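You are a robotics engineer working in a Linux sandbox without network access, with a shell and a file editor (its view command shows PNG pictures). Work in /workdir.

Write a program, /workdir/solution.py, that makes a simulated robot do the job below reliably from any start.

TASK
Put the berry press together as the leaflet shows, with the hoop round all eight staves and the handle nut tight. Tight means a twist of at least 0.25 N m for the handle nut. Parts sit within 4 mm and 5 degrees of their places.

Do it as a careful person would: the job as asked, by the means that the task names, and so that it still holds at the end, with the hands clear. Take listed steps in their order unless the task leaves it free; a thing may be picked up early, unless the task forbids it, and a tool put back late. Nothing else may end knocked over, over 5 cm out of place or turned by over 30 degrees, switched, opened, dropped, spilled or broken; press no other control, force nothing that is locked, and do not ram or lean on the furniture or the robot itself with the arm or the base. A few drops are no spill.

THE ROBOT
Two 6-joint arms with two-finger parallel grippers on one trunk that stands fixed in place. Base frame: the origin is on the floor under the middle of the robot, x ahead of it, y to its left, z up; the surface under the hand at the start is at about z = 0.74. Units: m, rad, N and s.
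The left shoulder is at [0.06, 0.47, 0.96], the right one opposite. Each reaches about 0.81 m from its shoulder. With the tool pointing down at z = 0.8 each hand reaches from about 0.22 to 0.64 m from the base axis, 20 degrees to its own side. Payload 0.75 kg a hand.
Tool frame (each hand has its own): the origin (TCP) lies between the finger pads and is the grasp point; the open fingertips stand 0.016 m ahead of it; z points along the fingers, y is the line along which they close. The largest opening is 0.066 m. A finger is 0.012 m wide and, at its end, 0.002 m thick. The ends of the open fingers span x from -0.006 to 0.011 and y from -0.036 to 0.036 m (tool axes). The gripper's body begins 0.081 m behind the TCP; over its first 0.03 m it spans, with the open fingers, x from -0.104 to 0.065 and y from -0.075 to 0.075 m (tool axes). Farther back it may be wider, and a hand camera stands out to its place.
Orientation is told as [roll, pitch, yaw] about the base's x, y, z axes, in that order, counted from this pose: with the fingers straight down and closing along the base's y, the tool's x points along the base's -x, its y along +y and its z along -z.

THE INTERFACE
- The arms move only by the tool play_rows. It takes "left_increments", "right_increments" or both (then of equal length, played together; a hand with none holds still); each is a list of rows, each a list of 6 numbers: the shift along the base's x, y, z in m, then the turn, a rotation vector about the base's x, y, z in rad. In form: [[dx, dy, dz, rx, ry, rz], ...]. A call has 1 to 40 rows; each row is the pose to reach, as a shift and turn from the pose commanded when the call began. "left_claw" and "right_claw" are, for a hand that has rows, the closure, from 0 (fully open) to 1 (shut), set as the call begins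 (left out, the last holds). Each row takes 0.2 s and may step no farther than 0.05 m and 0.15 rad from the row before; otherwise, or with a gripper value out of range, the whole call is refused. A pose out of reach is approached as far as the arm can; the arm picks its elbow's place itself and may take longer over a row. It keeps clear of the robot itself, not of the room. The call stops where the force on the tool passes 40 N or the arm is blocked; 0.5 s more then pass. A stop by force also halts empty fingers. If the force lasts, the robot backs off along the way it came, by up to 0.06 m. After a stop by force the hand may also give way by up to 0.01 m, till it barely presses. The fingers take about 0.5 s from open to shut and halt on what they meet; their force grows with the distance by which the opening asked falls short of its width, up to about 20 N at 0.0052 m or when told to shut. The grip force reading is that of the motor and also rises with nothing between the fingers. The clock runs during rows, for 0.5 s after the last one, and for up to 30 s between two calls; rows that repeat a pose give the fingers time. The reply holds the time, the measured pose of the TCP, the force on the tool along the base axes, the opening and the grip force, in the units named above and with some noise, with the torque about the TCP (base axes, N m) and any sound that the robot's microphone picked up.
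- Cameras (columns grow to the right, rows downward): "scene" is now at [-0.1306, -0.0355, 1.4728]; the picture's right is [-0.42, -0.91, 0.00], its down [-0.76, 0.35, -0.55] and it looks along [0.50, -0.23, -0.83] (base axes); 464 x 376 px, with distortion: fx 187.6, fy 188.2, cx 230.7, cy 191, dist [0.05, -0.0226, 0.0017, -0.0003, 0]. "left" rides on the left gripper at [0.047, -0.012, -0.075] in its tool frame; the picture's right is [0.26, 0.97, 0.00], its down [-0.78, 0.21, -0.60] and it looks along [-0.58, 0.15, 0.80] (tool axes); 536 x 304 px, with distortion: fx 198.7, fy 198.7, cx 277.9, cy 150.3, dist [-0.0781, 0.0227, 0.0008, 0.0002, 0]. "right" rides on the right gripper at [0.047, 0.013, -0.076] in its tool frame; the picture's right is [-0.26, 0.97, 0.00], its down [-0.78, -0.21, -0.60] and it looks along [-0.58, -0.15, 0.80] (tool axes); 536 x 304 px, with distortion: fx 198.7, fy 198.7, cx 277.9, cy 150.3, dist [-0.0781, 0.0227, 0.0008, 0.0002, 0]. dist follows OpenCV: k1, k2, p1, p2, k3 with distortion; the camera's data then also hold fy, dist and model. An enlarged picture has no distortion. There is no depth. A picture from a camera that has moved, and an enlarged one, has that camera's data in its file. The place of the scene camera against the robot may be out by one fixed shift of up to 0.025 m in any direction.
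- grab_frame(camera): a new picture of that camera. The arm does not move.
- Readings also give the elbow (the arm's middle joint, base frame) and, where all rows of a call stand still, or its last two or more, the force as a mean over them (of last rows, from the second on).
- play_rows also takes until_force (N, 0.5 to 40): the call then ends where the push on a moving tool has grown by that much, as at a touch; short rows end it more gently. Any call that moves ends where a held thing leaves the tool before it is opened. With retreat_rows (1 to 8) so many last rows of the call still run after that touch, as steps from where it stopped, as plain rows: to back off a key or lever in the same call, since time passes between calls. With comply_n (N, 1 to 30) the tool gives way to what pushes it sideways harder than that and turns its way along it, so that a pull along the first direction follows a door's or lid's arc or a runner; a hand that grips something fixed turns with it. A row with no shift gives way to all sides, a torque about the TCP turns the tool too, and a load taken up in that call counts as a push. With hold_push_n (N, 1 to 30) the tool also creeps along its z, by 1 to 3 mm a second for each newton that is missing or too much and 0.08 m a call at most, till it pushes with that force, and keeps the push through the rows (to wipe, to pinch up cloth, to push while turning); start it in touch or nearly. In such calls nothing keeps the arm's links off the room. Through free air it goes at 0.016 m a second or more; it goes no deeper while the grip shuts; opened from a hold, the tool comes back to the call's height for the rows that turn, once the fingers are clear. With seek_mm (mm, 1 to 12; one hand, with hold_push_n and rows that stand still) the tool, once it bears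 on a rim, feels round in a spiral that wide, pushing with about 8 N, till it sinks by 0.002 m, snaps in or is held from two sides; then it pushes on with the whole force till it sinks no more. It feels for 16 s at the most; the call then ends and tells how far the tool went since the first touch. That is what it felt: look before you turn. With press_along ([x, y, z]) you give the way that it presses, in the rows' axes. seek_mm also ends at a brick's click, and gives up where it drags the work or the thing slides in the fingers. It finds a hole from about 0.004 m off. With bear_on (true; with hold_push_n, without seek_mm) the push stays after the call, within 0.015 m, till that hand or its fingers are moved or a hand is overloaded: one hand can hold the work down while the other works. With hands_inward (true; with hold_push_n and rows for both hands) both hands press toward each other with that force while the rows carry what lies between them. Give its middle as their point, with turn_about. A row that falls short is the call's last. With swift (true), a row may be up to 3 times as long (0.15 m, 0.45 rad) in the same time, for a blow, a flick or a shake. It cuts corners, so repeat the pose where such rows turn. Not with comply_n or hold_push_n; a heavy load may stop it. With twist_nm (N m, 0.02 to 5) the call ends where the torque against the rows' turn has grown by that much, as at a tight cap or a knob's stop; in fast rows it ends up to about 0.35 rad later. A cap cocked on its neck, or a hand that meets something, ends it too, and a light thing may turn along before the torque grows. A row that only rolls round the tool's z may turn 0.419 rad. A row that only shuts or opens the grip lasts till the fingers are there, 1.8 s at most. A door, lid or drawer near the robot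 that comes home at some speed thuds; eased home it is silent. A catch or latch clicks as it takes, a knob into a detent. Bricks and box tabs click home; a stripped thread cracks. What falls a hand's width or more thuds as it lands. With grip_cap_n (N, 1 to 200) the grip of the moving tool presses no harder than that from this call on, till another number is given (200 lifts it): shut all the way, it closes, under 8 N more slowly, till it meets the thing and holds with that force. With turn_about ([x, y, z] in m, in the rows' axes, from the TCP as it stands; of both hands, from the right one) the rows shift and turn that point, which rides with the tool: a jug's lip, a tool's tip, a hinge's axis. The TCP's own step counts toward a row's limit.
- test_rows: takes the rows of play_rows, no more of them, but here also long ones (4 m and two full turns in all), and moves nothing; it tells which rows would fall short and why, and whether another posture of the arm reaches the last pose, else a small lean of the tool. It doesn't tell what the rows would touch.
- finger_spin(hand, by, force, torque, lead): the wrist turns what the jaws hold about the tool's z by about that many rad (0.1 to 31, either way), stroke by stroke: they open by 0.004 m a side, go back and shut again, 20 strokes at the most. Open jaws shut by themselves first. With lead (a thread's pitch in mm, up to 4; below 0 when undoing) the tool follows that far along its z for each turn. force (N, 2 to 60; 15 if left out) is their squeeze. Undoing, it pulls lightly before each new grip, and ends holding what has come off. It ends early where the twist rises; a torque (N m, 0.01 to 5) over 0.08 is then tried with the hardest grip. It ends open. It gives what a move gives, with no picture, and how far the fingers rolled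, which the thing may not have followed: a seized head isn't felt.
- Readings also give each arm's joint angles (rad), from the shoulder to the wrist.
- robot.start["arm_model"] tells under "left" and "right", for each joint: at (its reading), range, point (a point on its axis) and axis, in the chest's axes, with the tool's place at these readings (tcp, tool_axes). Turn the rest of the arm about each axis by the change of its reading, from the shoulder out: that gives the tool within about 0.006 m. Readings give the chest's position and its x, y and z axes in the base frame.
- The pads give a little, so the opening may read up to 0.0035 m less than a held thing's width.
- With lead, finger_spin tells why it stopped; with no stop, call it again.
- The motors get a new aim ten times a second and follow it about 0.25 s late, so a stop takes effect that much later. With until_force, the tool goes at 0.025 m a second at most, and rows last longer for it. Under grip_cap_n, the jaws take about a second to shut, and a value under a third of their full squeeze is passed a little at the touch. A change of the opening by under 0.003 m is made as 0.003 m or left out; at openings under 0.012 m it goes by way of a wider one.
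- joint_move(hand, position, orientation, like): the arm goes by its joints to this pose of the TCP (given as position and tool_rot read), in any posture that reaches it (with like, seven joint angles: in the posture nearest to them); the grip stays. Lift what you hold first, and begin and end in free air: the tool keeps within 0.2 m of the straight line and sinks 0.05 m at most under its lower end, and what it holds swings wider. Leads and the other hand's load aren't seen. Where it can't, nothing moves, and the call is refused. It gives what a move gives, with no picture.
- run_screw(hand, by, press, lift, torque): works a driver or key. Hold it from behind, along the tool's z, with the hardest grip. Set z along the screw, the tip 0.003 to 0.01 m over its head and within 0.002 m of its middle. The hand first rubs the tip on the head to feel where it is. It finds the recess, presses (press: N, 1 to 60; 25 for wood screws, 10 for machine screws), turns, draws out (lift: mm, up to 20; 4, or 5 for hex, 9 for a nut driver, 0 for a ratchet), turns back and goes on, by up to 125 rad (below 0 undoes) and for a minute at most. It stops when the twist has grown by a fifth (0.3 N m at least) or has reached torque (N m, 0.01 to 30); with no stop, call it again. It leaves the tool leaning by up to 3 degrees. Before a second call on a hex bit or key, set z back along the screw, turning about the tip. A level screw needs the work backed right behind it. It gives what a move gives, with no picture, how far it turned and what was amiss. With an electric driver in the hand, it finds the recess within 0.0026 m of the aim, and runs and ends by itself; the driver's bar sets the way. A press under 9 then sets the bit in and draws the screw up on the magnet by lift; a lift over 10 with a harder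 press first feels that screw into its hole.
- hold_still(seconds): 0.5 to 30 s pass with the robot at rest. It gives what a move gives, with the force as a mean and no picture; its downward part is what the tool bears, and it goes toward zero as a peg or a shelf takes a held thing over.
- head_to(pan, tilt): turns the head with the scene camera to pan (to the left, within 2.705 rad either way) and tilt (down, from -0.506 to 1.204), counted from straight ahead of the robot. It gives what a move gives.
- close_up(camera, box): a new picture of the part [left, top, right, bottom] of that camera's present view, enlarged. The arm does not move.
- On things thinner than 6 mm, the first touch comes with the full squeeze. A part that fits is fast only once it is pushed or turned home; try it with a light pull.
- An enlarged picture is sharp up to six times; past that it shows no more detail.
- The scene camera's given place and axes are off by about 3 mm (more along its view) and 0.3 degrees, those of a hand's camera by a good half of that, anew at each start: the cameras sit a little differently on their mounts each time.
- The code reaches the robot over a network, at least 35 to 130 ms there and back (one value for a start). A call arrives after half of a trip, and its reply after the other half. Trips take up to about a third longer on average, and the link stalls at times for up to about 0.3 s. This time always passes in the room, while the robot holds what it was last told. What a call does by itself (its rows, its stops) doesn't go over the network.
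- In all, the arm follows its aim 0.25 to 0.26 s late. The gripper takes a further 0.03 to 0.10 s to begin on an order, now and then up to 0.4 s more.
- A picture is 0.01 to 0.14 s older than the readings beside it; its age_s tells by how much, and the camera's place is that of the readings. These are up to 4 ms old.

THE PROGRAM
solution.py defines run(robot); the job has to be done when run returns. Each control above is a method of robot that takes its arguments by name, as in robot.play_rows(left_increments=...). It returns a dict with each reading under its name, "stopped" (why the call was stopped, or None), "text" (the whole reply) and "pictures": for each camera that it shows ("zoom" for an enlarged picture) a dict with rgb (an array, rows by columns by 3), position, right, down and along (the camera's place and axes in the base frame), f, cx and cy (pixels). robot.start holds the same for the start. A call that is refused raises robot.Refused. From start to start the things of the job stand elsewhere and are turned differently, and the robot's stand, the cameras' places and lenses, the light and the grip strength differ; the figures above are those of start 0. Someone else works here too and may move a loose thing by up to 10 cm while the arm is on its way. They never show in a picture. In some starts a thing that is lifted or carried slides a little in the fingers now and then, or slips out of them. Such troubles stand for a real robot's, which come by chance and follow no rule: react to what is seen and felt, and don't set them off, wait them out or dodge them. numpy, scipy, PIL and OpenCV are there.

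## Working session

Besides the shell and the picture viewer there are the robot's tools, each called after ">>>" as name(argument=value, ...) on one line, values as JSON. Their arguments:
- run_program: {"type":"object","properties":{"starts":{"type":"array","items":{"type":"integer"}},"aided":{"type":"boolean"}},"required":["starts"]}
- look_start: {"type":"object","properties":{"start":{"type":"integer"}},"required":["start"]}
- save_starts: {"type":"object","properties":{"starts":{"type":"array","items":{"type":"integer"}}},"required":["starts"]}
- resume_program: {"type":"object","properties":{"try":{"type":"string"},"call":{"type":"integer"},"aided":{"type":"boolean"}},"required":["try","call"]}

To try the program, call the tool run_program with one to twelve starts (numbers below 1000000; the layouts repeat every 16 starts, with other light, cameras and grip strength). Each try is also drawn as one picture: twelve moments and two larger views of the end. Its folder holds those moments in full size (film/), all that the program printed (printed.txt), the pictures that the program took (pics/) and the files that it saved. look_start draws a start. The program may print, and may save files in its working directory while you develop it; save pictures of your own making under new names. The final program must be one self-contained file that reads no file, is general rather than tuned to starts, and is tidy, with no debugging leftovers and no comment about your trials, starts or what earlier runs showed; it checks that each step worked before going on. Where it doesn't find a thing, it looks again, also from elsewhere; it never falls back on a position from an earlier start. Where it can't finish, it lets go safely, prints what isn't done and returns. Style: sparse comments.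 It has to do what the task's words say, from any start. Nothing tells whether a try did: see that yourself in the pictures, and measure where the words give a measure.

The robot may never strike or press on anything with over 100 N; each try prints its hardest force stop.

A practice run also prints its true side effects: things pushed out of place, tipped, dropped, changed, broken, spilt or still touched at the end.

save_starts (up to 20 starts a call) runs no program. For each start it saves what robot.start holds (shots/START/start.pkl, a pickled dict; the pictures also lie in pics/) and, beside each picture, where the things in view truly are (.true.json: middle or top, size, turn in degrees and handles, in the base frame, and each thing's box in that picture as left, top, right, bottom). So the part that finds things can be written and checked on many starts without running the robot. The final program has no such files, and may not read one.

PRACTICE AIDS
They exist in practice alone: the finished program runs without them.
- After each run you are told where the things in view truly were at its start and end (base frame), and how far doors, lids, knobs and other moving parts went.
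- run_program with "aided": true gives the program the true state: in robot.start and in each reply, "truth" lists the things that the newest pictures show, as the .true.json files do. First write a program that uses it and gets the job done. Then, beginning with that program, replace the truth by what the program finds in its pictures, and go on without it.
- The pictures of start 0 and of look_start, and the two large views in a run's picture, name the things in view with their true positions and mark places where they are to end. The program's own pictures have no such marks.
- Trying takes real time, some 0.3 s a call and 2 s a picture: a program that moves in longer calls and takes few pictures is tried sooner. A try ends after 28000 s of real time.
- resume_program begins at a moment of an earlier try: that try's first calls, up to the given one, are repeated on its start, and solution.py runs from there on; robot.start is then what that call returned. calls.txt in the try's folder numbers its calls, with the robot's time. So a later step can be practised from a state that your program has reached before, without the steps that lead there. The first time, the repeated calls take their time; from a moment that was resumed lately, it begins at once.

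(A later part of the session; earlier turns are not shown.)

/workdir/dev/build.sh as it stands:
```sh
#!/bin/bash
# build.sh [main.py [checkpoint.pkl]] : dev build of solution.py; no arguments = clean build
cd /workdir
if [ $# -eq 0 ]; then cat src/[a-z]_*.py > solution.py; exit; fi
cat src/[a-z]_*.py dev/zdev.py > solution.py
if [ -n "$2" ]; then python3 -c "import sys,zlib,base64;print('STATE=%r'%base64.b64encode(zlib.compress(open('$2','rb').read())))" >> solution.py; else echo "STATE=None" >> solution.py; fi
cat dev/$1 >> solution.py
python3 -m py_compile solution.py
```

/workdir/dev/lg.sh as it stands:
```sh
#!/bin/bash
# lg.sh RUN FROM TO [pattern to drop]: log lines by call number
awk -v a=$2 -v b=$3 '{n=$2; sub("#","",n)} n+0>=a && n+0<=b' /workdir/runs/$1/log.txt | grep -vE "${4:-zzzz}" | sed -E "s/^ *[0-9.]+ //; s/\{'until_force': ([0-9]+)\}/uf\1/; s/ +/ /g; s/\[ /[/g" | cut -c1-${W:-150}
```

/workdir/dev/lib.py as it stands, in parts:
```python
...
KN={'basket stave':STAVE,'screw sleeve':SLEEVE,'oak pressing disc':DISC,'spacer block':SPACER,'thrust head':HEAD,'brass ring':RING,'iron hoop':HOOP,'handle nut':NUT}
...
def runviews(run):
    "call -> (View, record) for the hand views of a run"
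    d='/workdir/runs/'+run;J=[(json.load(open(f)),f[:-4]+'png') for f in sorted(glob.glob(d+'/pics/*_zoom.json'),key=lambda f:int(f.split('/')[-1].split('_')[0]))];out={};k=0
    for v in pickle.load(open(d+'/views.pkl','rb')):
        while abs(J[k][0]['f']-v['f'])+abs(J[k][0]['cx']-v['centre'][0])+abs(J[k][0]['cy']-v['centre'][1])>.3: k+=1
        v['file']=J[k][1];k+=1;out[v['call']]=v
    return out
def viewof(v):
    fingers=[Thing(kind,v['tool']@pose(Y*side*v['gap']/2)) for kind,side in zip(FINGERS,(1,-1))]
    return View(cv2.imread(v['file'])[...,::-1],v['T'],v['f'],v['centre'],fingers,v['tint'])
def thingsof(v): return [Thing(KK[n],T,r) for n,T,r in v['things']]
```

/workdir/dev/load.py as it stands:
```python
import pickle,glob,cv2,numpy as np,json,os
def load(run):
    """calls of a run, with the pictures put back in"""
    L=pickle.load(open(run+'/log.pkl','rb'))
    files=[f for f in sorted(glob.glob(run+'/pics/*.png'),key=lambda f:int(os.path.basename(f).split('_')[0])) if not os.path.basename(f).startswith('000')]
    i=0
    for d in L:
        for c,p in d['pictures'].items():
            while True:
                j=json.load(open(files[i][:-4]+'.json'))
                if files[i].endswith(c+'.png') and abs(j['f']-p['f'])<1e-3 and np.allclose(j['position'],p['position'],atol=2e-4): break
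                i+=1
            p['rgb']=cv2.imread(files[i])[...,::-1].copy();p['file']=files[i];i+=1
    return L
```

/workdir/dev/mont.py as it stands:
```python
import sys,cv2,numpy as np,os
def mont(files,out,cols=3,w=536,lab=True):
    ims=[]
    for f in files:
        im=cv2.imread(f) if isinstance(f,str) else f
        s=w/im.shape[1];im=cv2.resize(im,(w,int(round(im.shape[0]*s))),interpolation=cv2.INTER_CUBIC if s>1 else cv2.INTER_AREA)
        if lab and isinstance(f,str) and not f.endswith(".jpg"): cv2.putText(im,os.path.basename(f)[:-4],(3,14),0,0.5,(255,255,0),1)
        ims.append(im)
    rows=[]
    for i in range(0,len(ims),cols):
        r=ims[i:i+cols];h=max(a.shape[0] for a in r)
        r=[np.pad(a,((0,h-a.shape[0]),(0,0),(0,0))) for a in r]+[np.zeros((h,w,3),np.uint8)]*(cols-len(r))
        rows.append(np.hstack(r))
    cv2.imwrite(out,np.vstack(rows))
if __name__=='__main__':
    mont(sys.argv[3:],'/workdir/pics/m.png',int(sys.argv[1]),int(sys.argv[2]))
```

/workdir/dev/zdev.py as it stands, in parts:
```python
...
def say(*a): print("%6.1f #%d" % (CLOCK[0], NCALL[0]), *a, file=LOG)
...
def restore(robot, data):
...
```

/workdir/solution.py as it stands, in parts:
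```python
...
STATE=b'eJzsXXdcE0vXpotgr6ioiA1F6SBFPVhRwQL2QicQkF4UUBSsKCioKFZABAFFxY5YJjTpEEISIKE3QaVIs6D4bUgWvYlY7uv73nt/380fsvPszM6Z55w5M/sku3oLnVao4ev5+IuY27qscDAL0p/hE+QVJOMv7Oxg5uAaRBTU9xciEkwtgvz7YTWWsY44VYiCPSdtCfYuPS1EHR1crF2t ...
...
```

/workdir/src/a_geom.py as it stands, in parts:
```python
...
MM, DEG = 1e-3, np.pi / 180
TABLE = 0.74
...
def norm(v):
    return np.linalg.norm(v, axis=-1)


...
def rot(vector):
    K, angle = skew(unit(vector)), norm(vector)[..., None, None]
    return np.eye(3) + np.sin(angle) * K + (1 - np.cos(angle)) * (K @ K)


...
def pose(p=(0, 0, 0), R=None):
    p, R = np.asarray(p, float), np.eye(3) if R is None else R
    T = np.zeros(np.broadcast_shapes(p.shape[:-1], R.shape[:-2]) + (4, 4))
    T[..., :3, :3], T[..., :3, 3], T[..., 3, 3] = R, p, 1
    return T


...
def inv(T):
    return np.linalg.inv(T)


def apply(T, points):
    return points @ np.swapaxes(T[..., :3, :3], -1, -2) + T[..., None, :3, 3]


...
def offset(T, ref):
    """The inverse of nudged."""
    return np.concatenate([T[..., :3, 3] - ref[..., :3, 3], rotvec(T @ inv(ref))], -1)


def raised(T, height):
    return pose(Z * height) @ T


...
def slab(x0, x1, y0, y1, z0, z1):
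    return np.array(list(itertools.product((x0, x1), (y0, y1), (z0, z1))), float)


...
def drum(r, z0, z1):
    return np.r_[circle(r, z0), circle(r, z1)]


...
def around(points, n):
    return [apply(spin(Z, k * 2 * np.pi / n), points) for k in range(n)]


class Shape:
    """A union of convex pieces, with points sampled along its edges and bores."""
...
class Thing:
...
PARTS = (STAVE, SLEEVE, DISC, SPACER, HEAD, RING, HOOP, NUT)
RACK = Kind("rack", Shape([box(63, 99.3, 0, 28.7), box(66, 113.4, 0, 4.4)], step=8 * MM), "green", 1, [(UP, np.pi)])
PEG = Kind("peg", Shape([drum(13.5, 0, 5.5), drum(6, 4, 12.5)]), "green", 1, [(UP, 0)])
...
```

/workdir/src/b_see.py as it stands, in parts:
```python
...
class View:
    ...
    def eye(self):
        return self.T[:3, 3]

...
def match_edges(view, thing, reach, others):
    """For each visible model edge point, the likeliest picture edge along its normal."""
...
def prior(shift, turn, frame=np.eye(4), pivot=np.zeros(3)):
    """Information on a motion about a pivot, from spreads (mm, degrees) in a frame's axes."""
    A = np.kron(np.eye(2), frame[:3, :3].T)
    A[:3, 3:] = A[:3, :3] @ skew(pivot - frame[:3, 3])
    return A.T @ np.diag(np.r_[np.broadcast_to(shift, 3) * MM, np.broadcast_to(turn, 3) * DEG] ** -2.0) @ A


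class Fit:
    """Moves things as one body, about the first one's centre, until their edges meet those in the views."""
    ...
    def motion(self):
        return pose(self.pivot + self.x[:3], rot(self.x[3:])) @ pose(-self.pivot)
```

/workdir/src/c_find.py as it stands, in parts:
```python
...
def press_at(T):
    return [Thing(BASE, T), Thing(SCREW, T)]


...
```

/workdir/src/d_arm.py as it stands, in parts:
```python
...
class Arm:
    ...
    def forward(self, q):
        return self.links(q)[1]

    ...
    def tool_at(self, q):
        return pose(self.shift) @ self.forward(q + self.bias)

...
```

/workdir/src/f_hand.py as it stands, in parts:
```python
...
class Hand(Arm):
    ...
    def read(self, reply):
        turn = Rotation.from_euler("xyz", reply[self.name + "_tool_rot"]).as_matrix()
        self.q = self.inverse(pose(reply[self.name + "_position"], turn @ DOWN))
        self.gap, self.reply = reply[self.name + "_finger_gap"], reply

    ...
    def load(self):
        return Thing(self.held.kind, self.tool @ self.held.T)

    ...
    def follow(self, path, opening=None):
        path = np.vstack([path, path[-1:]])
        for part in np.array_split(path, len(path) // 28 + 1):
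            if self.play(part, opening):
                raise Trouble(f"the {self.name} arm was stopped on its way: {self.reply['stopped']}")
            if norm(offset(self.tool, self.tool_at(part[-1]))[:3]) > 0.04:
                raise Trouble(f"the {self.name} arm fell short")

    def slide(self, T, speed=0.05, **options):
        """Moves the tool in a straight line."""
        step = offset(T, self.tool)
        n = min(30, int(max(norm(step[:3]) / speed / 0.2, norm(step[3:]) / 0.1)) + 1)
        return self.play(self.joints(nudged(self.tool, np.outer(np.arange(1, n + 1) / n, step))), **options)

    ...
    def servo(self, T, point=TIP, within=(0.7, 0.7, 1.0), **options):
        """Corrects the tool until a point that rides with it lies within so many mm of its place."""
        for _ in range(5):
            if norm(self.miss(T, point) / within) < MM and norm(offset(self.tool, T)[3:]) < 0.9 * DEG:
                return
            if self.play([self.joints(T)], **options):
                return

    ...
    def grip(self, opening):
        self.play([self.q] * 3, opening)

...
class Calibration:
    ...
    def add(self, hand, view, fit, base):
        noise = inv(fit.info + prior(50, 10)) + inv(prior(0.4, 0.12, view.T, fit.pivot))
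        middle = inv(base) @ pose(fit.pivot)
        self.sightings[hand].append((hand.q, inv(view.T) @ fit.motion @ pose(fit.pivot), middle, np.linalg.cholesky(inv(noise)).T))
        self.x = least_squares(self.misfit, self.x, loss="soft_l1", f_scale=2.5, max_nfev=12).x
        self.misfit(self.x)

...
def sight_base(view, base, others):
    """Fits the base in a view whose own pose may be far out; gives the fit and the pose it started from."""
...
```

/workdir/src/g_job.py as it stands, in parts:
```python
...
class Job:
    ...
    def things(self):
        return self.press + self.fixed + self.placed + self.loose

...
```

```bash
cd /workdir; W=130 dev/lg.sh 018_start5 622 1700 'refit|play ' | head -150
```

```text
#622 released (75.0, 0, 0.946) 74.97240238707224
#622 tool z [0.5 0.3 -0.8] x [-0.7 -0.4 -0.6]
#627 crank 90 lag 3.8 e [-3.1 3.3 -3. ] Ft -9.8 [-10.9 -2.9 -0.8] (61.0, 0, 0.946)
#629 crank 180 lag 4.0 e [1.4 3.7 2.6] Ft -9.0 [7.5 7.3 0.9] (-27.0, 0, 0.945)
#631 crank 270 lag 4.2 e [3.9 -1.7 5.6] Ft -8.4 [10.2 5.5 1.3] (-118.0, 0, 0.945)
#633 crank 360 lag 7.0 e [-0.8 -7.1 -6.7] Ft -7.2 [-5.2 -6.1 -1.4] (154.0, 0, 0.944)
#635 crank 450 lag 5.5 e [-4.8 3.2 -3.3] Ft -8.8 [-10.1 -3.7 -1.1] (62.0, 0, 0.944)
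#637 crank 540 lag 5.6 e [1.9 5.2 4. ] Ft -9.4 [8.6 7.4 1.5] (-24.0, 0, 0.943)
#639 crank 630 lag 3.8 e [4.1 0.5 5.2] Ft -10.5 [12.7 6.7 2.7] (-119.0, 0, 0.943)
#641 crank 720 lag 10.4 e [-2.4 -10.1 -4.9] Ft -7.8 [-5.4 -6.6 -1.3] (161.0, 0, 0.942)
#643 crank 810 lag 4.9 e [-3.8 5. -3.3] Ft -9.2 [-10.3 -2.7 -1.3] (62.0, 0, 0.942)
#645 crank 900 lag 4.1 e [1.4 3.8 3.7] Ft -8.4 [7.8 6.6 0.8] (-29.0, 0, 0.941)
#647 crank 990 lag 4.6 e [4.9 0.3 5.9] Ft -9.9 [11.9 6.2 2.1] (-119.0, 0, 0.941)
#649 crank 1080 lag 10.3 e [-1.6 -10.3 -5.2] Ft -8.0 [-6.2 -6.6 -0.5] (160.0, 0, 0.94)
#651 crank 1170 lag 5.9 e [-4.4 6.6 -4.3] Ft -9.4 [-10.5 -2.8 -0.5] (62.0, 0, 0.94)
#653 crank 1260 lag 5.2 e [2.5 4.8 3.9] Ft -10.6 [8. 8.8 1.4] (-29.0, 0, 0.939)
#655 crank 1350 lag 1.8 e [2. 0.4 7.4] Ft -9.9 [12.3 7.7 2. ] (-123.0, 0, 0.939)
#657 crank 1358 lag 5.8 e [5.8 -1.2 7.6] Ft -1.3 [2.2 1.9 8.9] (-124.0, 0, 0.939)
#659 crank 1365 lag 5.4 e [5.8 -0.8 7.4] Ft -7.0 [11.3 5.5 12.7] (-132.0, 0, 0.939)
#661 crank 1373 lag 1.6 e [3.4 1.8 7.3] Ft -9.6 [17.3 6.8 17.3] (-145.0, 0, 0.939)
#663 crank 1380 lag 3.8 e [5.5 0.1 7.4] Ft -8.5 [17.6 5.6 23.3] (-148.0, 0, 0.938)
#665 crank 1388 lag 4.7 e [6.8 -0.7 6.9] Ft -6.9 [17. 4.4 32.7] (-154.0, 0, 0.938)
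#666 ! play_rows stopped in row 1 (right hand): the force on the tool passed its limit at 40 N (the readings are from after the st
#667 crank 1395 lag 3.2 e [4.5 -1.1 1.6] Ft 1.4 [-1. 1. -2.5] (-179.0, 0, 0.938)
#669 crank 1403 lag -0.1 e [0.6 0.4 1.9] Ft 0.2 [4.2 1.9 -3.2] (-179.0, 0, 0.938)
#671 crank 1410 lag 3.8 e [2. -3.4 2.2] Ft -3.4 [2.6 -2.8 3.8] (-179.0, 0, 0.938)
#673 crank 1418 lag 0.3 e [0.1 -0.3 0.3] Ft -5.5 [-4.4 -6.1 -0.2] (166.0, 0, 0.938)
#675 crank 1425 lag -1.2 e [-0.1 1.2 -0.3] Ft -7.0 [-5.3 -7. -1.1] (155.0, 0, 0.938)
#677 crank 1433 lag 1.6 e [-0.4 -1.5 -0.2] Ft -7.4 [-5.9 -6.7 -2.8] (152.0, 0, 0.938)
#679 crank 1440 lag 0.2 e [-0.2 -0.1 -0.4] Ft -9.0 [-5.9 -7.7 -0.9] (142.0, 0, 0.938)
#681 crank 1448 lag 1.4 e [-0. -1.5 -0.7] Ft -9.8 [-6. -8.1 -0.4] (136.0, 0, 0.938)
#683 crank 1455 lag 1.3 e [0.1 -1.5 -0.5] Ft -10.3 [-6.3 -8.2 -3.7] (129.0, 0, 0.938)
#685 crank 1463 lag -0.1 e [0.9 -0.6 0.1] Ft -11.7 [-6.9 -9.5 -3.2] (118.0, 0, 0.938)
#687 crank 1470 lag 0.5 e [1. -1.7 -0.3] Ft -11.2 [-6.1 -9.7 -2. ] (111.0, 0, 0.938)
#689 crank 1478 lag -1.2 e [-2.2 4.9 0.5] Ft -9.8 [-7.7 -6.1 -2.3] (100.0, 0, 0.938)
#691 crank 1485 lag 0.9 e [-5.1 7. -0.7] Ft -9.3 [-8.7 -3.6 -0.8] (99.0, 0, 0.938)
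#693 crank 1493 lag -0.6 e [1.5 -2.1 -0.4] Ft -9.5 [-8.2 -5.1 -2.5] (87.0, 0, 0.938)
#695 crank 1500 lag 0.2 e [0.3 -1.6 -1.1] Ft -9.4 [-7.9 -6.8 -2.9] (81.0, 0, 0.938)
#697 crank 1508 lag -0.0 e [0. 0.1 0.3] Ft -9.6 [-9.1 -4.3 -1.7] (72.0, 0, 0.938)
#699 crank 1515 lag -1.3 e [1.3 0.6 1. ] Ft -8.8 [-8.8 -5.3 -2.1] (64.0, 0, 0.938)
#701 crank 1523 lag 0.7 e [-0.4 2.2 1.3] Ft -9.4 [-10. -3.6 -1.3] (61.0, 0, 0.938)
#703 crank 1530 lag 2.0 e [-1.1 3.5 2. ] Ft -8.5 [-9.6 -2.8 0.1] (58.0, 0, 0.938)
#705 crank 1538 lag 2.9 e [-1.6 3.7 2.5] Ft -8.0 [-9.2 -1.2 -0.5] (53.0, 0, 0.938)
#707 crank 1545 lag 0.7 e [1. 3.2 2.3] Ft -8.1 [-8.9 0.7 2.4] (44.0, 0, 0.938)
#709 crank 1553 lag 1.0 e [0.6 2.5 2.7] Ft -7.2 [-6.9 2.8 2.6] (33.0, 0, 0.938)
#711 crank 1560 lag -6.7 e [4.6 -4.9 2.1] Ft -2.8 [-2.1 1.9 7.1] (11.0, 0, 0.937)
#713 crank 1568 lag -2.4 e [1.6 -1.8 2. ] Ft -3.5 [-6.4 -0.5 4.4] (11.0, 0, 0.937)
#715 crank 1575 lag 2.0 e [-0.8 1.9 1.9] Ft -5.1 [-8.8 0.8 8.2] (11.0, 0, 0.937)
#717 crank 1583 lag 3.6 e [-0.7 3.7 1.5] Ft -5.4 [1.1 6.3 10.9] (2.0, 0, 0.937)
#719 crank 1590 lag 3.2 e [0.6 3.5 1.3] Ft -8.4 [6.3 10.4 7.9] (-16.0, 0, 0.937)
#721 crank 1598 lag -7.4 e [3.5 -7. 2.7] Ft -7.5 [9.6 8.8 7.3] (-50.0, 0, 0.937)
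#723 crank 1605 lag -9.0 e [3.2 -9. 1.6] Ft -6.4 [12. 6.4 8.2] (-60.0, 0, 0.937)
#725 crank 1613 lag -3.7 e [3.4 -4.2 1.7] Ft -5.0 [11.5 3.5 10.4] (-60.0, 0, 0.937)
#727 crank 1620 lag 0.5 e [3.5 -0.4 1.7] Ft -7.8 [14.1 4.3 5.6] (-63.0, 0, 0.937)
#729 crank 1628 lag -4.8 e [-1.5 -4.6 -0.6] Ft -0.9 [7. -1.9 7.8] (-87.0, 0, 0.937)
#731 crank 1635 lag -4.6 e [-3.3 -3.5 -5.1] Ft -2.4 [6.2 -0.8 5.3] (-90.0, 0, 0.937)
#733 crank 1643 lag -1.1 e [-0.7 -0.8 -6.9] Ft -5.9 [9.2 0.4 3.6] (-90.0, 0, 0.937)
#735 crank 1650 lag -0.3 e [-3.2 2.8 -5.5] Ft -10.0 [10.9 3.2 -1.5] (-100.0, 0, 0.937)
#737 crank 1658 lag 0.2 e [-2.9 4.2 -1.7] Ft -10.5 [9.5 4.9 -0.7] (-102.0, 0, 0.937)
#739 crank 1665 lag 1.2 e [-0.5 3.3 0.8] Ft -9.9 [9.1 4. 0.2] (-102.0, 0, 0.937)
#741 crank 1673 lag -0.6 e [-1.1 1. 0.6] Ft -10.5 [9.1 5.4 -0.9] (-102.0, 0, 0.937)
#743 crank 1680 lag 1.4 e [1.6 -0.6 0.9] Ft -10.4 [9.7 4. -0.5] (-102.0, 0, 0.937)
#745 crank 1688 lag 0.4 e [0.4 0.2 1.9] Ft -10.6 [10.2 3.6 -0.4] (-110.0, 0, 0.937)
#747 crank 1695 lag 0.3 e [0.3 1.7 2.1] Ft -10.3 [10.3 4.8 -0.2] (-118.0, 0, 0.937)
#749 crank 1703 lag -0.5 e [-0. 3.2 2.8] Ft -9.0 [9.8 5.5 0.2] (-126.0, 0, 0.937)
#751 crank 1710 lag 0.7 e [1.7 3.6 3.1] Ft -12.9 [15.4 7.8 0.4] (-131.0, 0, 0.937)
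#753 crank 1718 lag 0.2 e [0.4 0.6 3.4] Ft -7.4 [10. 4.9 4.2] (-141.0, 0, 0.937)
#755 crank 1725 lag 0.2 e [-4.6 -8.3 -8.6] Ft -7.0 [8.8 1.3 0.3] (-143.0, 0, 0.937)
#757 crank 1733 lag 0.5 e [-2. -3.4 -4.7] Ft -2.1 [-0.5 -4.1 -5.1] (-153.0, 0, 0.937)
#759 crank 1740 lag -0.6 e [0.8 1.7 1.6] Ft -2.8 [5.6 1.7 -0.9] (-160.0, 0, 0.937)
#761 crank 1748 lag 0.6 e [1.6 0.5 2.5] Ft -3.6 [9.8 3. -1.1] (-164.0, 0, 0.937)
#763 crank 1755 lag -0.6 e [-1.8 -0.3 -1.9] Ft -1.9 [6.3 1.4 -0.5] (-173.0, 0, 0.936)
#765 crank 1763 lag 0.9 e [-2.2 -1.9 -2. ] Ft -3.5 [-4.2 -5.5 -3.7] (-177.0, 0, 0.936)
#767 crank 1770 lag 0.8 e [0.2 -0.8 -0.3] Ft -5.0 [-6.1 -6.8 -0.3] (175.0, 0, 0.936)
#769 crank 1778 lag 0.3 e [0.9 -0.2 -0.7] Ft -4.0 [-4.8 -4.7 -0.2] (164.0, 0, 0.936)
#771 crank 1785 lag 1.7 e [0.6 -1.7 -0.5] Ft -7.2 [-6.5 -7.2 -2.9] (158.0, 0, 0.936)
#773 crank 1793 lag -0.7 e [-0.4 0.8 -0.1] Ft -8.3 [-6.1 -7.6 -2.5] (146.0, 0, 0.936)
#775 crank 1800 lag -0.9 e [-0. 0.9 -1.2] Ft -8.3 [-6.9 -6.7 -2.3] (139.0, 0, 0.936)
#777 crank 1808 lag 0.5 e [-1.1 -0.1 -0.1] Ft -10.2 [-6.7 -8.3 -1.9] (133.0, 0, 0.936)
#779 crank 1815 lag 0.8 e [-0.4 -0.7 -0.2] Ft -10.4 [-6.9 -8. -0.9] (126.0, 0, 0.936)
#781 crank 1823 lag -0.3 e [1.3 -0.6 0. ] Ft -11.0 [-7.3 -8.3 -3.3] (116.0, 0, 0.936)
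#783 crank 1830 lag -1.3 e [-0.7 2.6 -1.1] Ft -9.7 [-8.5 -5.2 -0.9] (106.0, 0, 0.936)
#785 crank 1838 lag -0.1 e [-0.4 0.7 -0.5] Ft -11.2 [-8.8 -6.9 -1.7] (101.0, 0, 0.936)
#787 crank 1845 lag 0.5 e [-0.5 -0. 0.2] Ft -9.6 [-8.9 -3.7 -2.4] (94.0, 0, 0.936)
#789 crank 1853 lag -0.7 e [0.8 -0.1 0.7] Ft -10.9 [-9.6 -5.4 -1.3] (84.0, 0, 0.936)
#791 crank 1860 lag 0.7 e [-0.9 0.4 -1.3] Ft -10.2 [-9.3 -4.6 -1.4] (80.0, 0, 0.936)
#793 crank 1868 lag 0.3 e [-0.6 2.4 0.8] Ft -7.5 [-7.2 -2.6 -1.1] (73.0, 0, 0.936)
#795 crank 1875 lag 0.7 e [-0.7 1.4 0.8] Ft -8.6 [-8.6 -4.4 -0.6] (66.0, 0, 0.936)
#797 crank 1883 lag -0.4 e [0.5 0.8 0.9] Ft -9.0 [-9.5 -3.2 0.2] (59.0, 0, 0.936)
#799 crank 1890 lag 2.0 e [-1.5 2. 1.4] Ft -9.7 [-10.8 -2.8 0.2] (57.0, 0, 0.936)
#801 crank 1898 lag 0.2 e [0.3 1.3 1.8] Ft -7.9 [-8.9 -0.8 -0.4] (49.0, 0, 0.936)
#803 crank 1905 lag 0.4 e [0.4 1.5 1.7] Ft -7.0 [-8. 0.1 2.3] (43.0, 0, 0.936)
#805 crank 1913 lag 1.1 e [0. 1.8 1.7] Ft -6.5 [-8.4 -0.3 1.7] (37.0, 0, 0.936)
#807 crank 1920 lag -3.0 e [2.6 -1.6 0.8] Ft -5.5 [-8.6 -0.8 2.5] (20.0, 0, 0.936)
#809 crank 1928 lag -0.7 e [0.4 -0.5 0.4] Ft -4.2 [-6.8 0.1 1.3] (15.0, 0, 0.936)
#811 crank 1935 lag 1.1 e [-0.6 0.9 0.5] Ft -4.4 [-7.7 0.6 2.4] (9.0, 0, 0.935)
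#813 crank 1943 lag 2.5 e [-0.4 2.5 0.4] Ft -5.2 [2.3 6.6 7.3] (4.0, 0, 0.935)
#815 crank 1950 lag 0.7 e [0.7 0.9 0.9] Ft -6.5 [7.8 8.8 1.7] (-10.0, 0, 0.935)
#817 crank 1958 lag -3.4 e [2.5 -3.2 1.8] Ft -7.3 [10.7 8.8 3.2] (-28.0, 0, 0.935)
#819 crank 1965 lag -1.0 e [2.5 -1. 1.8] Ft -7.8 [10.6 7.8 2.4] (-33.0, 0, 0.935)
#821 crank 1972 lag -5.0 e [1.4 -5.2 0.5] Ft -7.3 [8.6 6.2 3.6] (-45.0, 0, 0.935)
#823 crank 1980 lag -2.6 e [1.3 -3. 0.6] Ft -7.8 [11.7 4.9 5.6] (-49.0, 0, 0.935)
#825 crank 1987 lag -0.8 e [1.2 -1.4 -0.3] Ft -7.4 [9.7 4. 4.5] (-56.0, 0, 0.935)
#827 crank 1995 lag -2.7 e [-1.3 -2.3 -2.3] Ft -7.6 [8.7 3.7 5.3] (-67.0, 0, 0.935)
#829 crank 2002 lag -1.6 e [-2.4 -0.2 -2.7] Ft -8.6 [8.9 4. 3.1] (-72.0, 0, 0.935)
#831 crank 2010 lag 1.1 e [-1.1 2.6 -2.5] Ft -12.0 [10.5 6.4 1.6] (-77.0, 0, 0.935)
#833 crank 2017 lag -0.7 e [-1.9 1.4 -2.3] Ft -11.4 [9.7 6.1 -0.2] (-89.0, 0, 0.935)
#835 crank 2025 lag -1.5 e [-0.5 -2.1 -1.2] Ft -11.0 [9.5 5.6 0.3] (-91.0, 0, 0.935)
#839 after crank (-91.0, 0, 0.935)
#853 CHECKPOINT gripped
#855 turn 2.3 q6 -55.7 M [-0.13, 0.33, 0.2] gap 0.0339 (-93.0, 0, 0.935)
#857 turn 4.6 q6 -53.4 M [0.04, 0.08, 0.21] gap 0.0339 (-96.0, 0, 0.935)
#859 turn 6.9 q6 -51.4 M [0.05, 0.11, 0.14] gap 0.0339 (-98.0, 0, 0.935)
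#861 turn 9.2 q6 -49.0 M [0.01, 0.13, 0.21] gap 0.0339 (-100.0, 0, 0.935)
#863 turn 11.5 q6 -46.4 M [0.41, -0.09, 0.2] gap 0.0339 (-103.0, 0, 0.935)
#865 turn 13.8 q6 -44.0 M [-0.01, 0.61, 0.15] gap 0.0339 (-105.0, 0, 0.935)
#867 turn 16.0 q6 -41.6 M [0.39, -0.1, 0.21] gap 0.0339 (-107.0, 0, 0.935)
#869 turn 18.3 q6 -39.4 M [-0.16, 0.03, 0.19] gap 0.0339 (-109.0, 0, 0.935)
#871 turn 20.6 q6 -37.1 M [-0.04, 0.42, 0.2] gap 0.0339 (-112.0, 0, 0.935)
#873 turn 22.9 q6 -35.0 M [-0.11, 0.26, 0.2] gap 0.0339 (-114.0, 0, 0.935)
#875 turn 25.2 q6 -32.0 M [0.3, 0.52, 0.11] gap 0.0339 (-117.0, 0, 0.935)
#877 turn 27.5 q6 -30.3 M [0.01, 0.33, 0.18] gap 0.0339 (-118.0, 0, 0.935)
#879 turn 29.8 q6 -27.6 M [-0.04, 0.25, 0.06] gap 0.0339 (-121.0, 0, 0.935)
#881 turn 32.1 q6 -25.4 M [-0.01, 0.39, 0.21] gap 0.0339 (-123.0, 0, 0.935)
#883 turn 34.4 q6 -22.9 M [0.45, -0.05, 0.2] gap 0.0339 (-126.0, 0, 0.935)
#885 turn 36.7 q6 -20.3 M [0.33, 0.53, 0.12] gap 0.0339 (-128.0, 0, 0.935)
#887 turn 39.0 q6 -18.6 M [-0.05, 0.18, 0.15] gap 0.0339 (-130.0, 0, 0.935)
#889 turn 41.3 q6 -16.0 M [0.48, -0.1, 0.14] gap 0.0339 (-132.0, 0, 0.935)
#891 turn 43.5 q6 -13.4 M [0.37, 0.42, 0.15] gap 0.0339 (-135.0, 0, 0.935)
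#893 turn 45.8 q6 -11.6 M [0.04, -0.04, 0.15] gap 0.0339 (-136.0, 0, 0.935)
#895 turn 48.1 q6 -8.9 M [0.42, 0.16, 0.22] gap 0.0339 (-139.0, 0, 0.935)
#897 turn 50.4 q6 -6.7 M [0.5, -0.03, 0.16] gap 0.0339 (-141.0, 0, 0.935)
#899 turn 52.7 q6 -4.2 M [0.46, 0.46, 0.13] gap 0.0339 (-144.0, 0, 0.935)
#901 turn 55.0 q6 -2.0 M [0.58, -0.08, 0.15] gap 0.0339 (-146.0, 0, 0.935)
#903 turn 57.3 q6 0.4 M [0.57, -0.04, 0.17] gap 0.0339 (-148.0, 0, 0.935)
#905 turn 59.6 q6 2.7 M [0.54, -0.03, 0.18] gap 0.0339 (-151.0, 0, 0.935)
#907 turn 61.9 q6 5.0 M [0.59, -0.1, 0.18] gap 0.0339 (-153.0, 0, 0.935)
#909 turn 64.2 q6 7.4 M [0.58, -0.02, 0.12] gap 0.0339 (-155.0, 0, 0.935)
#911 turn 66.5 q6 9.6 M [0.62, -0.11, 0.16] gap 0.0339 (-157.0, 0, 0.935)
#913 turn 68.8 q6 11.9 M [0.58, -0.08, 0.19] gap 0.0339 (-160.0, 0, 0.935)
#915 turn 71.0 q6 14.3 M [0.59, -0.14, 0.16] gap 0.0339 (-162.0, 0, 0.935)
#917 turn 73.3 q6 16.8 M [0.55, -0.13, 0.16] gap 0.0339 (-165.0, 0, 0.935)
#919 turn 75.6 q6 18.9 M [0.59, -0.18, 0.19] gap 0.0339 (-167.0, 0, 0.935)
#921 turn 77.9 q6 21.1 M [0.53, -0.17, 0.17] gap 0.0339 (-169.0, 0, 0.935)
#923 turn 80.2 q6 23.5 M [0.61, -0.18, 0.16] gap 0.0339 (-171.0, 0, 0.935)
#925 turn 82.5 q6 25.8 M [0.55, -0.24, 0.16] gap 0.0339 (-174.0, 0, 0.934)
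#927 turn 84.8 q6 28.1 M [0.52, -0.18, 0.13] gap 0.0339 (-176.0, 0, 0.934)
#929 turn 87.1 q6 30.5 M [0.53, -0.2, 0.16] gap 0.0339 (-178.0, 0, 0.934)
#931 turn 89.4 q6 32.9 M [0.37, -0.08, 0.18] gap 0.0339 (180.0, 0, 0.934)
#933 turn 91.7 q6 34.9 M [0.5, -0.17, 0.16] gap 0.0339 (178.0, 0, 0.934)
```

```bash
cd /workdir && W=130 dev/lg.sh 018_start5 934 1700 'refit|play ' | awk '{print $3,$5,$9,$12,$14}' | tr '\n' ';'; tail -3 runs/018_start5/log.txt | cut -c1-200
```

```text
94.0 37.7 0.2] (175.0, 0.934);96.3 39.8 0.11] (173.0, 0.934);98.5 42.0 0.14] (171.0, 0.934);100.8 44.1 0.17] (168.0, 0.934);103.1 47.1 0.17] (166.0, 0.934);105.4 49.2 0.14] (163.0, 0.934);107.7 51.4 0.19] (161.0, 0.934);110.0 53.6 0.16] (159.0, 0.934);112.3 56.2 0.2] (157.0, 0.934);114.6 58.4 0.19] (155.0, 0.934);116.9 60.6 0.19] (152.0, 0.934);119.2 62.9 0.15] (150.0, 0.934);121.5 65.0 0.14] (148.0, 0.934);123.8 67.7 0.19] (145.0, 0.934);126.1 69.4 0.21] (144.0, 0.934);128.3 72.4 0.16] (141.0, 0.934);130.6 74.4 0.12] (139.0, 0.934);132.9 76.4 0.21] (137.0, 0.934);135.2 78.9 0.17] (134.0, 0.934);137.5 81.2 0.18] (132.0, 0.934);real    ;1007.7 #971 turn 135.2 q6 78.9 M [0.18, -0.26, 0.17] gap 0.0339 (134.0, 0, 0.934)
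1008.9 #973 turn 137.5 q6 81.2 M [0.22, -0.35, 0.18] gap 0.0339 (132.0, 0, 0.934)
1008.9 #973 END real 631
```

```bash
cd /workdir && cat > dev/m5.py <<'EOF'
@guarded
def run(robot):
    for k in range(45):
        r = robot.play_rows(right_increments=[[0, 0, 0, 0, 0, -.035]] * 3)
        if k % 3 == 0: robot.grab_frame(camera="scene")
        t = [t for t in TRUTH[0] if "nut" in t["name"]] if k % 3 == 0 else 0
        say("T %.0f q%.1f M%.2f g%.1f" % ((k + 1) * .035 / DEG, r["right_joint angles"][6] / DEG, r["right_torque"][2], r["right_finger_gap"] * 1e3), t and t[0]["yaw"])
        if "crack" in r["text"] or r["stopped"] or abs(r["right_torque"][2]) > 3: break
EOF
dev/build.sh m5.py
```

```text
(no output)
```

>>> resume_program(try="018_start5", call=973, aided=true)

```text
start 5: the program ran to its end; ended at 1061 s after 60 calls; force stops 1, the hardest at 40 N; side effects: berry nut is still touched; picture: runs/019_start5/film.png
truly, at the start (base frame, m): screw sleeve middle [0.363, 0.148, 0.775], turned 88.0 degrees; oak pressing disc middle [0.332, -0.416, 0.754], turned 88.0 degrees; spacer block middle [0.29, -0.038, 0.749], turned 175.0 degrees; spacer block middle [0.321, 0.24, 0.749], turned -127.0 degrees; thrust head middle [0.448, -0.663, 0.748], turned 172.0 degrees; brass ring middle [0.374, -0.59, 0.744], turned -76.0 degrees; basket stave middle [0.341, 0.052, 0.79], turned -178.0 degrees; basket stave middle [0.449, 0.231, 0.79], turned 46.0 degrees; basket stave middle [0.605, 0.205, 0.79], turned -102.0 degrees; basket stave middle [0.424, -0.107, 0.79], turned 162.0 degrees; basket stave middle [0.37, -0.035, 0.79], turned -113.0 degrees; basket stave middle [0.565, 0.01, 0.79], turned -129.0 degrees; basket stave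 middle [0.564, -0.165, 0.79], turned -72.0 degrees; basket stave middle [0.555, -0.211, 0.79], turned 93.0 degrees; iron hoop middle [0.535, -0.415, 0.748], turned 80.0 degrees; handle nut middle [0.287, -0.165, 0.752], turned 66.0 degrees
truly, at the end (base frame, m): oak pressing disc middle [0.446, -0.249, 0.86], turned -30.0 degrees; spacer block middle [0.445, -0.25, 0.883], turned 174.0 degrees; spacer block middle [0.444, -0.25, 0.901], turned -117.0 degrees; thrust head middle [0.444, -0.251, 0.918], turned 173.0 degrees; basket stave middle [0.486, -0.291, 0.826], turned 135.0 degrees; basket stave middle [0.445, -0.308, 0.826], turned 90.0 degrees; basket stave middle [0.404, -0.209, 0.826], turned 135.0 degrees; basket stave middle [0.503, -0.25, 0.826], turned 180.0 degrees; basket stave middle [0.445, -0.192, 0.826], turned -90.0 degrees; basket stave middle [0.387, -0.25, 0.826], turned -180.0 degrees; basket stave middle [0.486, -0.209, 0.826], turned 45.0 degrees; basket stave middle [0.404, -0.291, 0.826], turned 45.0 degrees; iron hoop middle [0.445, -0.25, 0.864], turned -89.0 degrees; handle nut middle [0.445, -0.25, 0.946], turned 43.0 degrees; press leaflet middle [0.792, -0.439, 0.873], turned -83.0 degrees
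```

```bash
cd /workdir; cut -c8- runs/019_start5/log.txt | sed -E 's/^#[0-9]+ T //' | cut -c1-250 | tr '\n' ';'
```

```text
2 q83.0 M0.18 g33.9 130.0;4 q85.0 M0.14 g33.9 0;6 q86.6 M0.17 g33.9 0;8 q89.4 M0.15 g33.9 124.0;10 q91.0 M0.13 g33.9 0;12 q92.9 M0.19 g33.9 0;14 q94.9 M0.19 g33.9 118.0;16 q96.8 M0.24 g33.9 0;18 q98.9 M0.17 g33.9 0;20 q100.8 M0.17 g33.9 112.0;22 q102.9 M0.20 g33.9 0;24 q105.1 M0.18 g33.9 0;26 q107.0 M0.20 g33.9 106.0;28 q108.7 M0.21 g33.9 0;30 q110.9 M0.17 g33.9 0;32 q112.9 M0.17 g33.9 100.0;34 q114.7 M0.16 g33.9 0;36 q116.8 M0.19 g33.9 0;38 q118.7 M0.18 g33.9 94.0;40 q120.6 M0.18 g33.9 0;42 q122.9 M0.20 g33.9 0;44 q124.9 M0.18 g33.9 88.0;46 q126.9 M0.21 g33.9 0;48 q128.7 M0.17 g33.9 0;50 q130.8 M0.16 g33.9 82.0;52 q132.6 M0.16 g33.9 0;54 q134.6 M0.22 g33.9 0;56 q136.5 M0.17 g33.9 76.0;58 q138.4 M0.18 g33.9 0;60 q140.7 M0.17 g33.9 0;62 q142.5 M0.21 g33.9 70.0;64 q144.5 M0.19 g33.9 0;66 q146.4 M0.19 g33.9 0;68 q148.3 M0.19 g33.9 64.0;70 q150.6 M0.18 g33.9 0;72 q152.3 M0.21 g33.9 0;74 q153.8 M0.35 g33.9 58.0;76 q156.1 M0.38 g33.9 0;78 q157.6 M0.40 g33.9 0;80 q159.9 M0.43 g33.9 52.0;82 q161.4 M0.48 g33.9 0;84 q163.6 M0.46 g33.9 0;86 q165.8 M0.53 g33.9 47.0;88 q167.2 M0.58 g33.9 0;90 q169.3 M0.58 g33.9 0;#60 END real 696;
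```

```bash
cd /workdir && cat > dev/m5.py <<'EOF'
@guarded
def run(robot):
    start = robot.start; job = restore(robot, STATE); h = job.hands[1]; h.read(robot.hold_still(seconds=.5)); G = h.q.copy(); e6 = np.eye(6)[5]
    h.grip(.05); h.slide(raised(h.tool, .03)); h.follow(np.linspace(h.q, h.q - e6 * np.pi, 24)); T = h.tool_at(G - e6 * np.pi); h.servo(raised(T, .025)); h.slide(T); h.servo(T); h.grip(0)
    def step(a, **k):
        n = int(a / .1) + 1; T = h.forward(h.q); rows = [list(offset(h.forward(h.q + e6 * a * (i + 1) / n), T)) for i in range(n)]
        r = robot.play_rows(right_increments=rows + rows[-1:], **k); h.read(r); robot.grab_frame(camera="scene"); t = [t for t in TRUTH[0] if "nut" in t["name"]]
        say("T q%.1f M%.2f g%.1f" % (h.q[5] / DEG, r["right_torque"][2], h.gap * 1e3), t and t[0]["yaw"]); return r
    step(2.2, twist_nm=.25); step(.6, twist_nm=.2)
    for k in range(24):
        r = step(.1)
        if "crack" in r["text"] or r["stopped"] or abs(r["right_torque"][2]) > 3: break
EOF
dev/build.sh m5.py runs/018_start5/ck0853.pkl
```

```text
(no output)
```

>>> resume_program(try="018_start5", call=973, aided=true)

```text
start 5: the program ran to its end; ended at 1062 s after 61 calls; force stops 0; side effects: berry nut is still touched; picture: runs/020_start5/film.png
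truly, at the start (base frame, m): screw sleeve middle [0.363, 0.148, 0.775], turned 88.0 degrees; oak pressing disc middle [0.332, -0.416, 0.754], turned 88.0 degrees; spacer block middle [0.29, -0.038, 0.749], turned 175.0 degrees; spacer block middle [0.321, 0.24, 0.749], turned -127.0 degrees; thrust head middle [0.448, -0.663, 0.748], turned 172.0 degrees; brass ring middle [0.374, -0.59, 0.744], turned -76.0 degrees; basket stave middle [0.341, 0.052, 0.79], turned -178.0 degrees; basket stave middle [0.449, 0.231, 0.79], turned 46.0 degrees; basket stave middle [0.605, 0.205, 0.79], turned -102.0 degrees; basket stave middle [0.424, -0.107, 0.79], turned 162.0 degrees; basket stave middle [0.37, -0.035, 0.79], turned -113.0 degrees; basket stave middle [0.565, 0.01, 0.79], turned -129.0 degrees; basket stave middle [0.564, -0.165, 0.79], turned -72.0 degrees; basket stave middle [0.555, -0.211, 0.79], turned 93.0 degrees; iron hoop middle [0.535, -0.415, 0.748], turned 80.0 degrees; handle nut middle [0.287, -0.165, 0.752], turned 66.0 degrees
truly, at the end (base frame, m): oak pressing disc middle [0.446, -0.249, 0.86], turned -31.0 degrees; spacer block middle [0.445, -0.25, 0.883], turned 172.0 degrees; spacer block middle [0.444, -0.25, 0.9], turned -119.0 degrees; thrust head middle [0.444, -0.251, 0.917], turned 171.0 degrees; brass ring middle [0.444, -0.25, 0.929], turned -99.0 degrees; basket stave middle [0.486, -0.291, 0.826], turned 135.0 degrees; basket stave middle [0.445, -0.308, 0.826], turned 90.0 degrees; basket stave middle [0.404, -0.209, 0.826], turned 135.0 degrees; basket stave middle [0.503, -0.25, 0.826], turned 180.0 degrees; basket stave middle [0.445, -0.192, 0.826], turned -90.0 degrees; basket stave middle [0.387, -0.25, 0.826],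 turned -180.0 degrees; basket stave middle [0.486, -0.209, 0.826], turned 45.0 degrees; basket stave middle [0.404, -0.291, 0.826], turned 45.0 degrees; iron hoop middle [0.445, -0.25, 0.864], turned -89.0 degrees; handle nut middle [0.445, -0.25, 0.945], turned -42.0 degrees; press leaflet middle [0.792, -0.439, 0.873], turned -83.0 degrees
```

```bash
cd /workdir; grep -v " play r" runs/020_start5/log.txt | cut -c8- | sed -E 's/^#[0-9]+ T //' | cut -c1-250 | tr '\n' ';'
```

```text
#867    ! play_rows stopped in row 21 (right hand): the torque grew by the amount asked; the commanded pose is now the measured one;q11.8 M-0.05 g32.0 48.0;#869    ! play_rows stopped in row 3 (right hand): the torque grew by the amount asked; the commanded pose is now the measured one;q14.8 M-0.17 g30.4 43.0;q18.7 M0.66 g30.0 41.0;q24.3 M0.69 g30.0 36.0;q30.2 M0.76 g30.0 31.0;q36.0 M0.92 g30.4 26.0;q41.4 M1.00 g30.4 21.0;q47.2 M1.16 g30.8 16.0;q52.7 M1.25 g31.6 12.0;q58.3 M1.32 g32.0 8.0;q63.8 M1.45 g33.1 4.0;q69.3 M1.53 g33.9 0.0;q75.1 M1.62 g35.1 -4.0;q80.5 M1.84 g35.9 -8.0;q86.0 M1.98 g36.7 -12.0;q91.5 M2.13 g37.1 -16.0;q96.9 M2.27 g38.2 -21.0;q101.9 M2.42 g39.0 -25.0;q107.3 M2.67 g39.8 -29.0;q113.5 M2.60 g41.3 -33.0;q121.6 M1.18 g42.1 -37.0;q127.0 M1.46 g44.5 -37.0;q130.1 M2.78 g45.6 -37.0;q135.3 M3.01 g45.6 -42.0;#914 END real 185;
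```

```bash
cd /workdir
cat dev/shapefit.py; python3 - <<'EOF'
import json,glob
for f in sorted(glob.glob('/workdir/shots/5/pics/*scene*.true.json')):
    d=json.load(open(f)); d=d if isinstance(d,list) else d.get('things',d)
    seen=set()
    for t in d:
        if t['name'] not in seen: seen.add(t['name']); print({k:v for k,v in t.items() if k not in('box',)})
EOF
```

```text
from lib import *
import re
def samples(runs,name,tags=('refit',)):
    out=[]
    for run in runs:
        V=runviews(run);at=None
        for l in open('/workdir/runs/%s/log.txt'%run):
            m=re.search(r'PICK (.*) (left|right) at \[([^\]]*)\]',l)
            if m: at=(m.group(1),np.array(m.group(3).split(),float)*MM)
            m=re.search(r'#(\d+) +(refit|load) ',l)
            if m and at and at[0]==name and int(m.group(1)) in V and m.group(2) in tags:
                v=V.pop(int(m.group(1)));w=viewof(v);th=thingsof(v)
                if m.group(2)=='load': out.append((w,v['tool']@v['held'][1],th))
                else:
                    t=min(th,key=lambda t:norm(t.centre-at[1]));out.append((w,t.T,[o for o in th if o is not t]))
    return out
def quality(kind,S,keep=False):
    tot=[]
    for i,(w,T,others) in enumerate(S):
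        others=[o for o in others if norm(o.centre-T[:3,3])<.15]
        f=Fit([w],[Thing(kind,T)],prior(2.5,[.4,.4,4]),(3,1.5,.8,.6) if keep else (1.5,.8,.6),others=others);T=f.motion@T
        if keep: S[i]=(w,T,others)
        m=match_edges(w,Thing(kind,T),1*MM,others)
        if m: tot.append((ramp(m[3],.05,.3)*np.exp(-.5*(m[2]/(.3*MM))**2)).mean())
    return np.mean(tot)
def tune(make,colour,p,steps,S,rounds=3):
    p=dict(p)
    for r in range(rounds):
        best=quality(Kind('x',make(**p),colour),S,True);best=quality(Kind('x',make(**p),colour),S)
        for k,st in steps.items():
            st=st/(1+r)
            for sg in (1,-1):
                moved=False
                while True:
                    q=dict(p);q[k]+=sg*st;v=quality(Kind('x',make(**q),colour),S)
                    if v<=best+5e-4: break
                    best,p,moved=v,q,True
                if moved: break
        print(round(best,3),{k:round(v,2) for k,v in p.items()},flush=True)
if __name__=='__main__':
    S=samples(['013_start7','013_start5','012_start3'],'stave');print(len(S))
    tune(stave_shape,'wood',dict(body=80,foot=2,lean=1.5,half=3,wide=16.5,top=1.5,taper=4,wide_top=16.4),dict(body=.8,half=.2,wide=.3,top=.3,taper=.8,wide_top=.3,foot=1,lean=.5),S[::2]+S[1::6])
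{'name': 'screw sleeve', 'centre': [0.363, 0.148, 0.775], 'size': [0.034, 0.034, 0.07], 'yaw': 88.0, 'tilt': 0, 'foot_top_z': [0.74, 0.81]}
{'name': 'oak pressing disc', 'centre': [0.332, -0.416, 0.754], 'size': [0.096, 0.096, 0.028], 'yaw': 88.0, 'tilt': 0, 'foot_top_z': [0.74, 0.768]}
{'name': 'spacer block', 'centre': [0.29, -0.038, 0.749], 'size': [0.054, 0.054, 0.018], 'yaw': 175.0, 'tilt': 0, 'foot_top_z': [0.74, 0.758]}
{'name': 'thrust head', 'centre': [0.448, -0.663, 0.748], 'size': [0.056, 0.056, 0.016], 'yaw': 172.0, 'tilt': 0, 'foot_top_z': [0.74, 0.756]}
{'name': 'brass ring', 'centre': [0.374, -0.59, 0.744], 'size': [0.032, 0.032, 0.008], 'yaw': -76.0, 'tilt': 0, 'foot_top_z': [0.74, 0.748]}
{'name': 'basket stave', 'centre': [0.341, 0.052, 0.79], 'size': [0.012, 0.037, 0.1], 'yaw': -178.0, 'tilt': 0, 'foot_top_z': [0.74, 0.84]}
{'name': 'iron hoop', 'centre': [0.535, -0.415, 0.748], 'size': [0.192, 0.136, 0.016], 'yaw': 80.0, 'tilt': 0, 'foot_top_z': [0.74, 0.756]}
{'name': 'handle nut', 'centre': [0.287, -0.165, 0.752], 'size': [0.094, 0.034, 0.024], 'yaw': 66.0, 'tilt': 0, 'foot_top_z': [0.74, 0.764]}
```

```bash
cd /workdir && export OMP_NUM_THREADS=1 OPENBLAS_NUM_THREADS=1 && cat > dev/basefit.py <<'EOF'
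from lib import *
from multiprocessing import Pool
cv2.setNumThreads(1)
def base2(R=97.1,r=91.7,top=52.4,bot=33.1,pt=57.8,pi=47.5,po=68.4,pw=22,sp=117,sw=15.3,st=38.7,sb=29,fr=112,fw=14.2,ft=5):
    return Shape([drum(R,bot,top),slab(-sp,-90,-sw,sw,sb,st)]+around(slab(pi,po,-pw,pw,50,pt),8)+around(slab(60,fr,-fw,fw,0,ft),3),[(r,top,1)],step=6*MM)
def setup(run,s):
    V=runviews(run);tr={}
    for f in glob.glob('/workdir/shots/%d/pics/*.true.json'%s):
        d=json.load(open(f));d=d if isinstance(d,list) else d['things']
        for t in d:
            if t['name'] in KN and t['tilt']==0: tr[tuple(t['centre'])]=Thing(KN[t['name']],pose([*t['centre'][:2],TABLE],rot(Z*t['yaw']*DEG)))
    true=list(tr.values());v=V[min(V)];th=thingsof(v);B=th[0].T
    sh=np.median([min((t.centre-x.centre for x in true),key=norm) for t in th if t.kind in PARTS],0)*[1,1,0]
    true=[Thing(t.kind,pose(sh)@t.T) for t in true];out=[]
    for c in sorted(V)[:14]:
        v=V[c];w=viewof(v);fit,st=sight_base(w,B,[])
        if fit.support<.7: continue
        w.T=B@inv(fit.motion@st)@w.T;w.blockers=[Thing(b.kind,B@inv(fit.motion@st)@b.T) for b in w.blockers];out.append(w)
    return out,B,true,[t for t in th if t.kind in(RACK,PEG)]
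def resid(w,things,i,others):
    m=match_edges(w,things[i],1.2*MM,things[:i]+things[i+1:]+others);return m
def job(a):
    W,B,true,oth=setup(*a);res=[]
    for w in W:
        f=Fit([w],true,prior(4,1,pivot=true[0].centre,frame=B),(3,2,1.3,.8),others=press_at(B)+oth)
        C=inv(f.info+prior(50,10));J=np.r_[Z,np.cross(B[:3,3]-f.pivot,Z)]
        d=apply(f.motion,B[:3,3])[0]-B[:3,3]
        res.append((norm(w.eye-B[:3,3]-Z*.05),f.seen,f.support,*d/MM,(J@C@J)**.5/MM))
    return np.array(res)
if __name__=='__main__':
    np.set_printoptions(precision=2)
    for r in Pool(2).map(job,[('013_start5',5),('013_start7',7)]): print(r)
EOF
time python3 dev/basefit.py
```

```text
[[   0.47 1013.      0.81   -1.8     1.08    2.4     0.28]
 [   0.45  949.      0.8    -2.22   -1.41    1.21    0.34]
 [   0.37  665.      0.77   -2.31   -0.06    0.88    0.57]
 [   0.44  794.      0.83   -1.78    1.03    1.92    0.34]
 [   0.44 1149.      0.8    -0.89   -1.12    1.53    0.28]
 [   0.45 1172.      0.8    -2.39   -0.92    1.01    0.24]
 [   0.37  884.      0.87   -1.82    0.22    1.78    0.38]
 [   0.44  989.      0.84   -1.66    0.77    1.74    0.34]
 [   0.42  847.      0.88   -3.06    1.01    2.89    0.26]
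 [   0.37  791.      0.89   -1.87    1.04    1.5     0.33]
 [   0.36  948.      0.85   -2.36    1.37    1.71    0.46]
 [   0.43 1714.      0.87   -2.12    1.23    1.87    0.25]
 [   0.28  592.      0.85   -2.98    0.83    2.29    0.28]
 [   0.36  651.      0.87   -2.26    1.38    3.06    0.48]]
[[   0.45 1484.      0.88    0.14    0.54    1.09    0.3 ]
 [   0.42  885.      0.88   -0.49   -0.22    1.15    0.36]
 [   0.44 1322.      0.87   -1.      0.35    2.01    0.31]
 [   0.45 1114.      0.8    -1.05    0.4     2.02    0.35]
 [   0.45 1192.      0.84   -0.47   -0.2     1.14    0.31]
 [   0.32  784.      0.87   -0.54    0.17    1.51    0.35]
 [   0.38 1445.      0.85   -1.08    0.73    2.05    0.31]
 [   0.43 1464.      0.82    0.1     0.29    1.65    0.29]
 [   0.39  695.      0.9    -0.33    0.93    1.14    0.34]
 [   0.36  792.      0.8    -1.26    1.54    2.07    0.34]
 [   0.31  631.      0.84   -1.67    0.12    2.32    0.45]
 [   0.37  587.      0.89   -0.63    1.2     1.66    0.37]]
real	0m8.123s
user	0m14.201s
sys	0m0.153s
```

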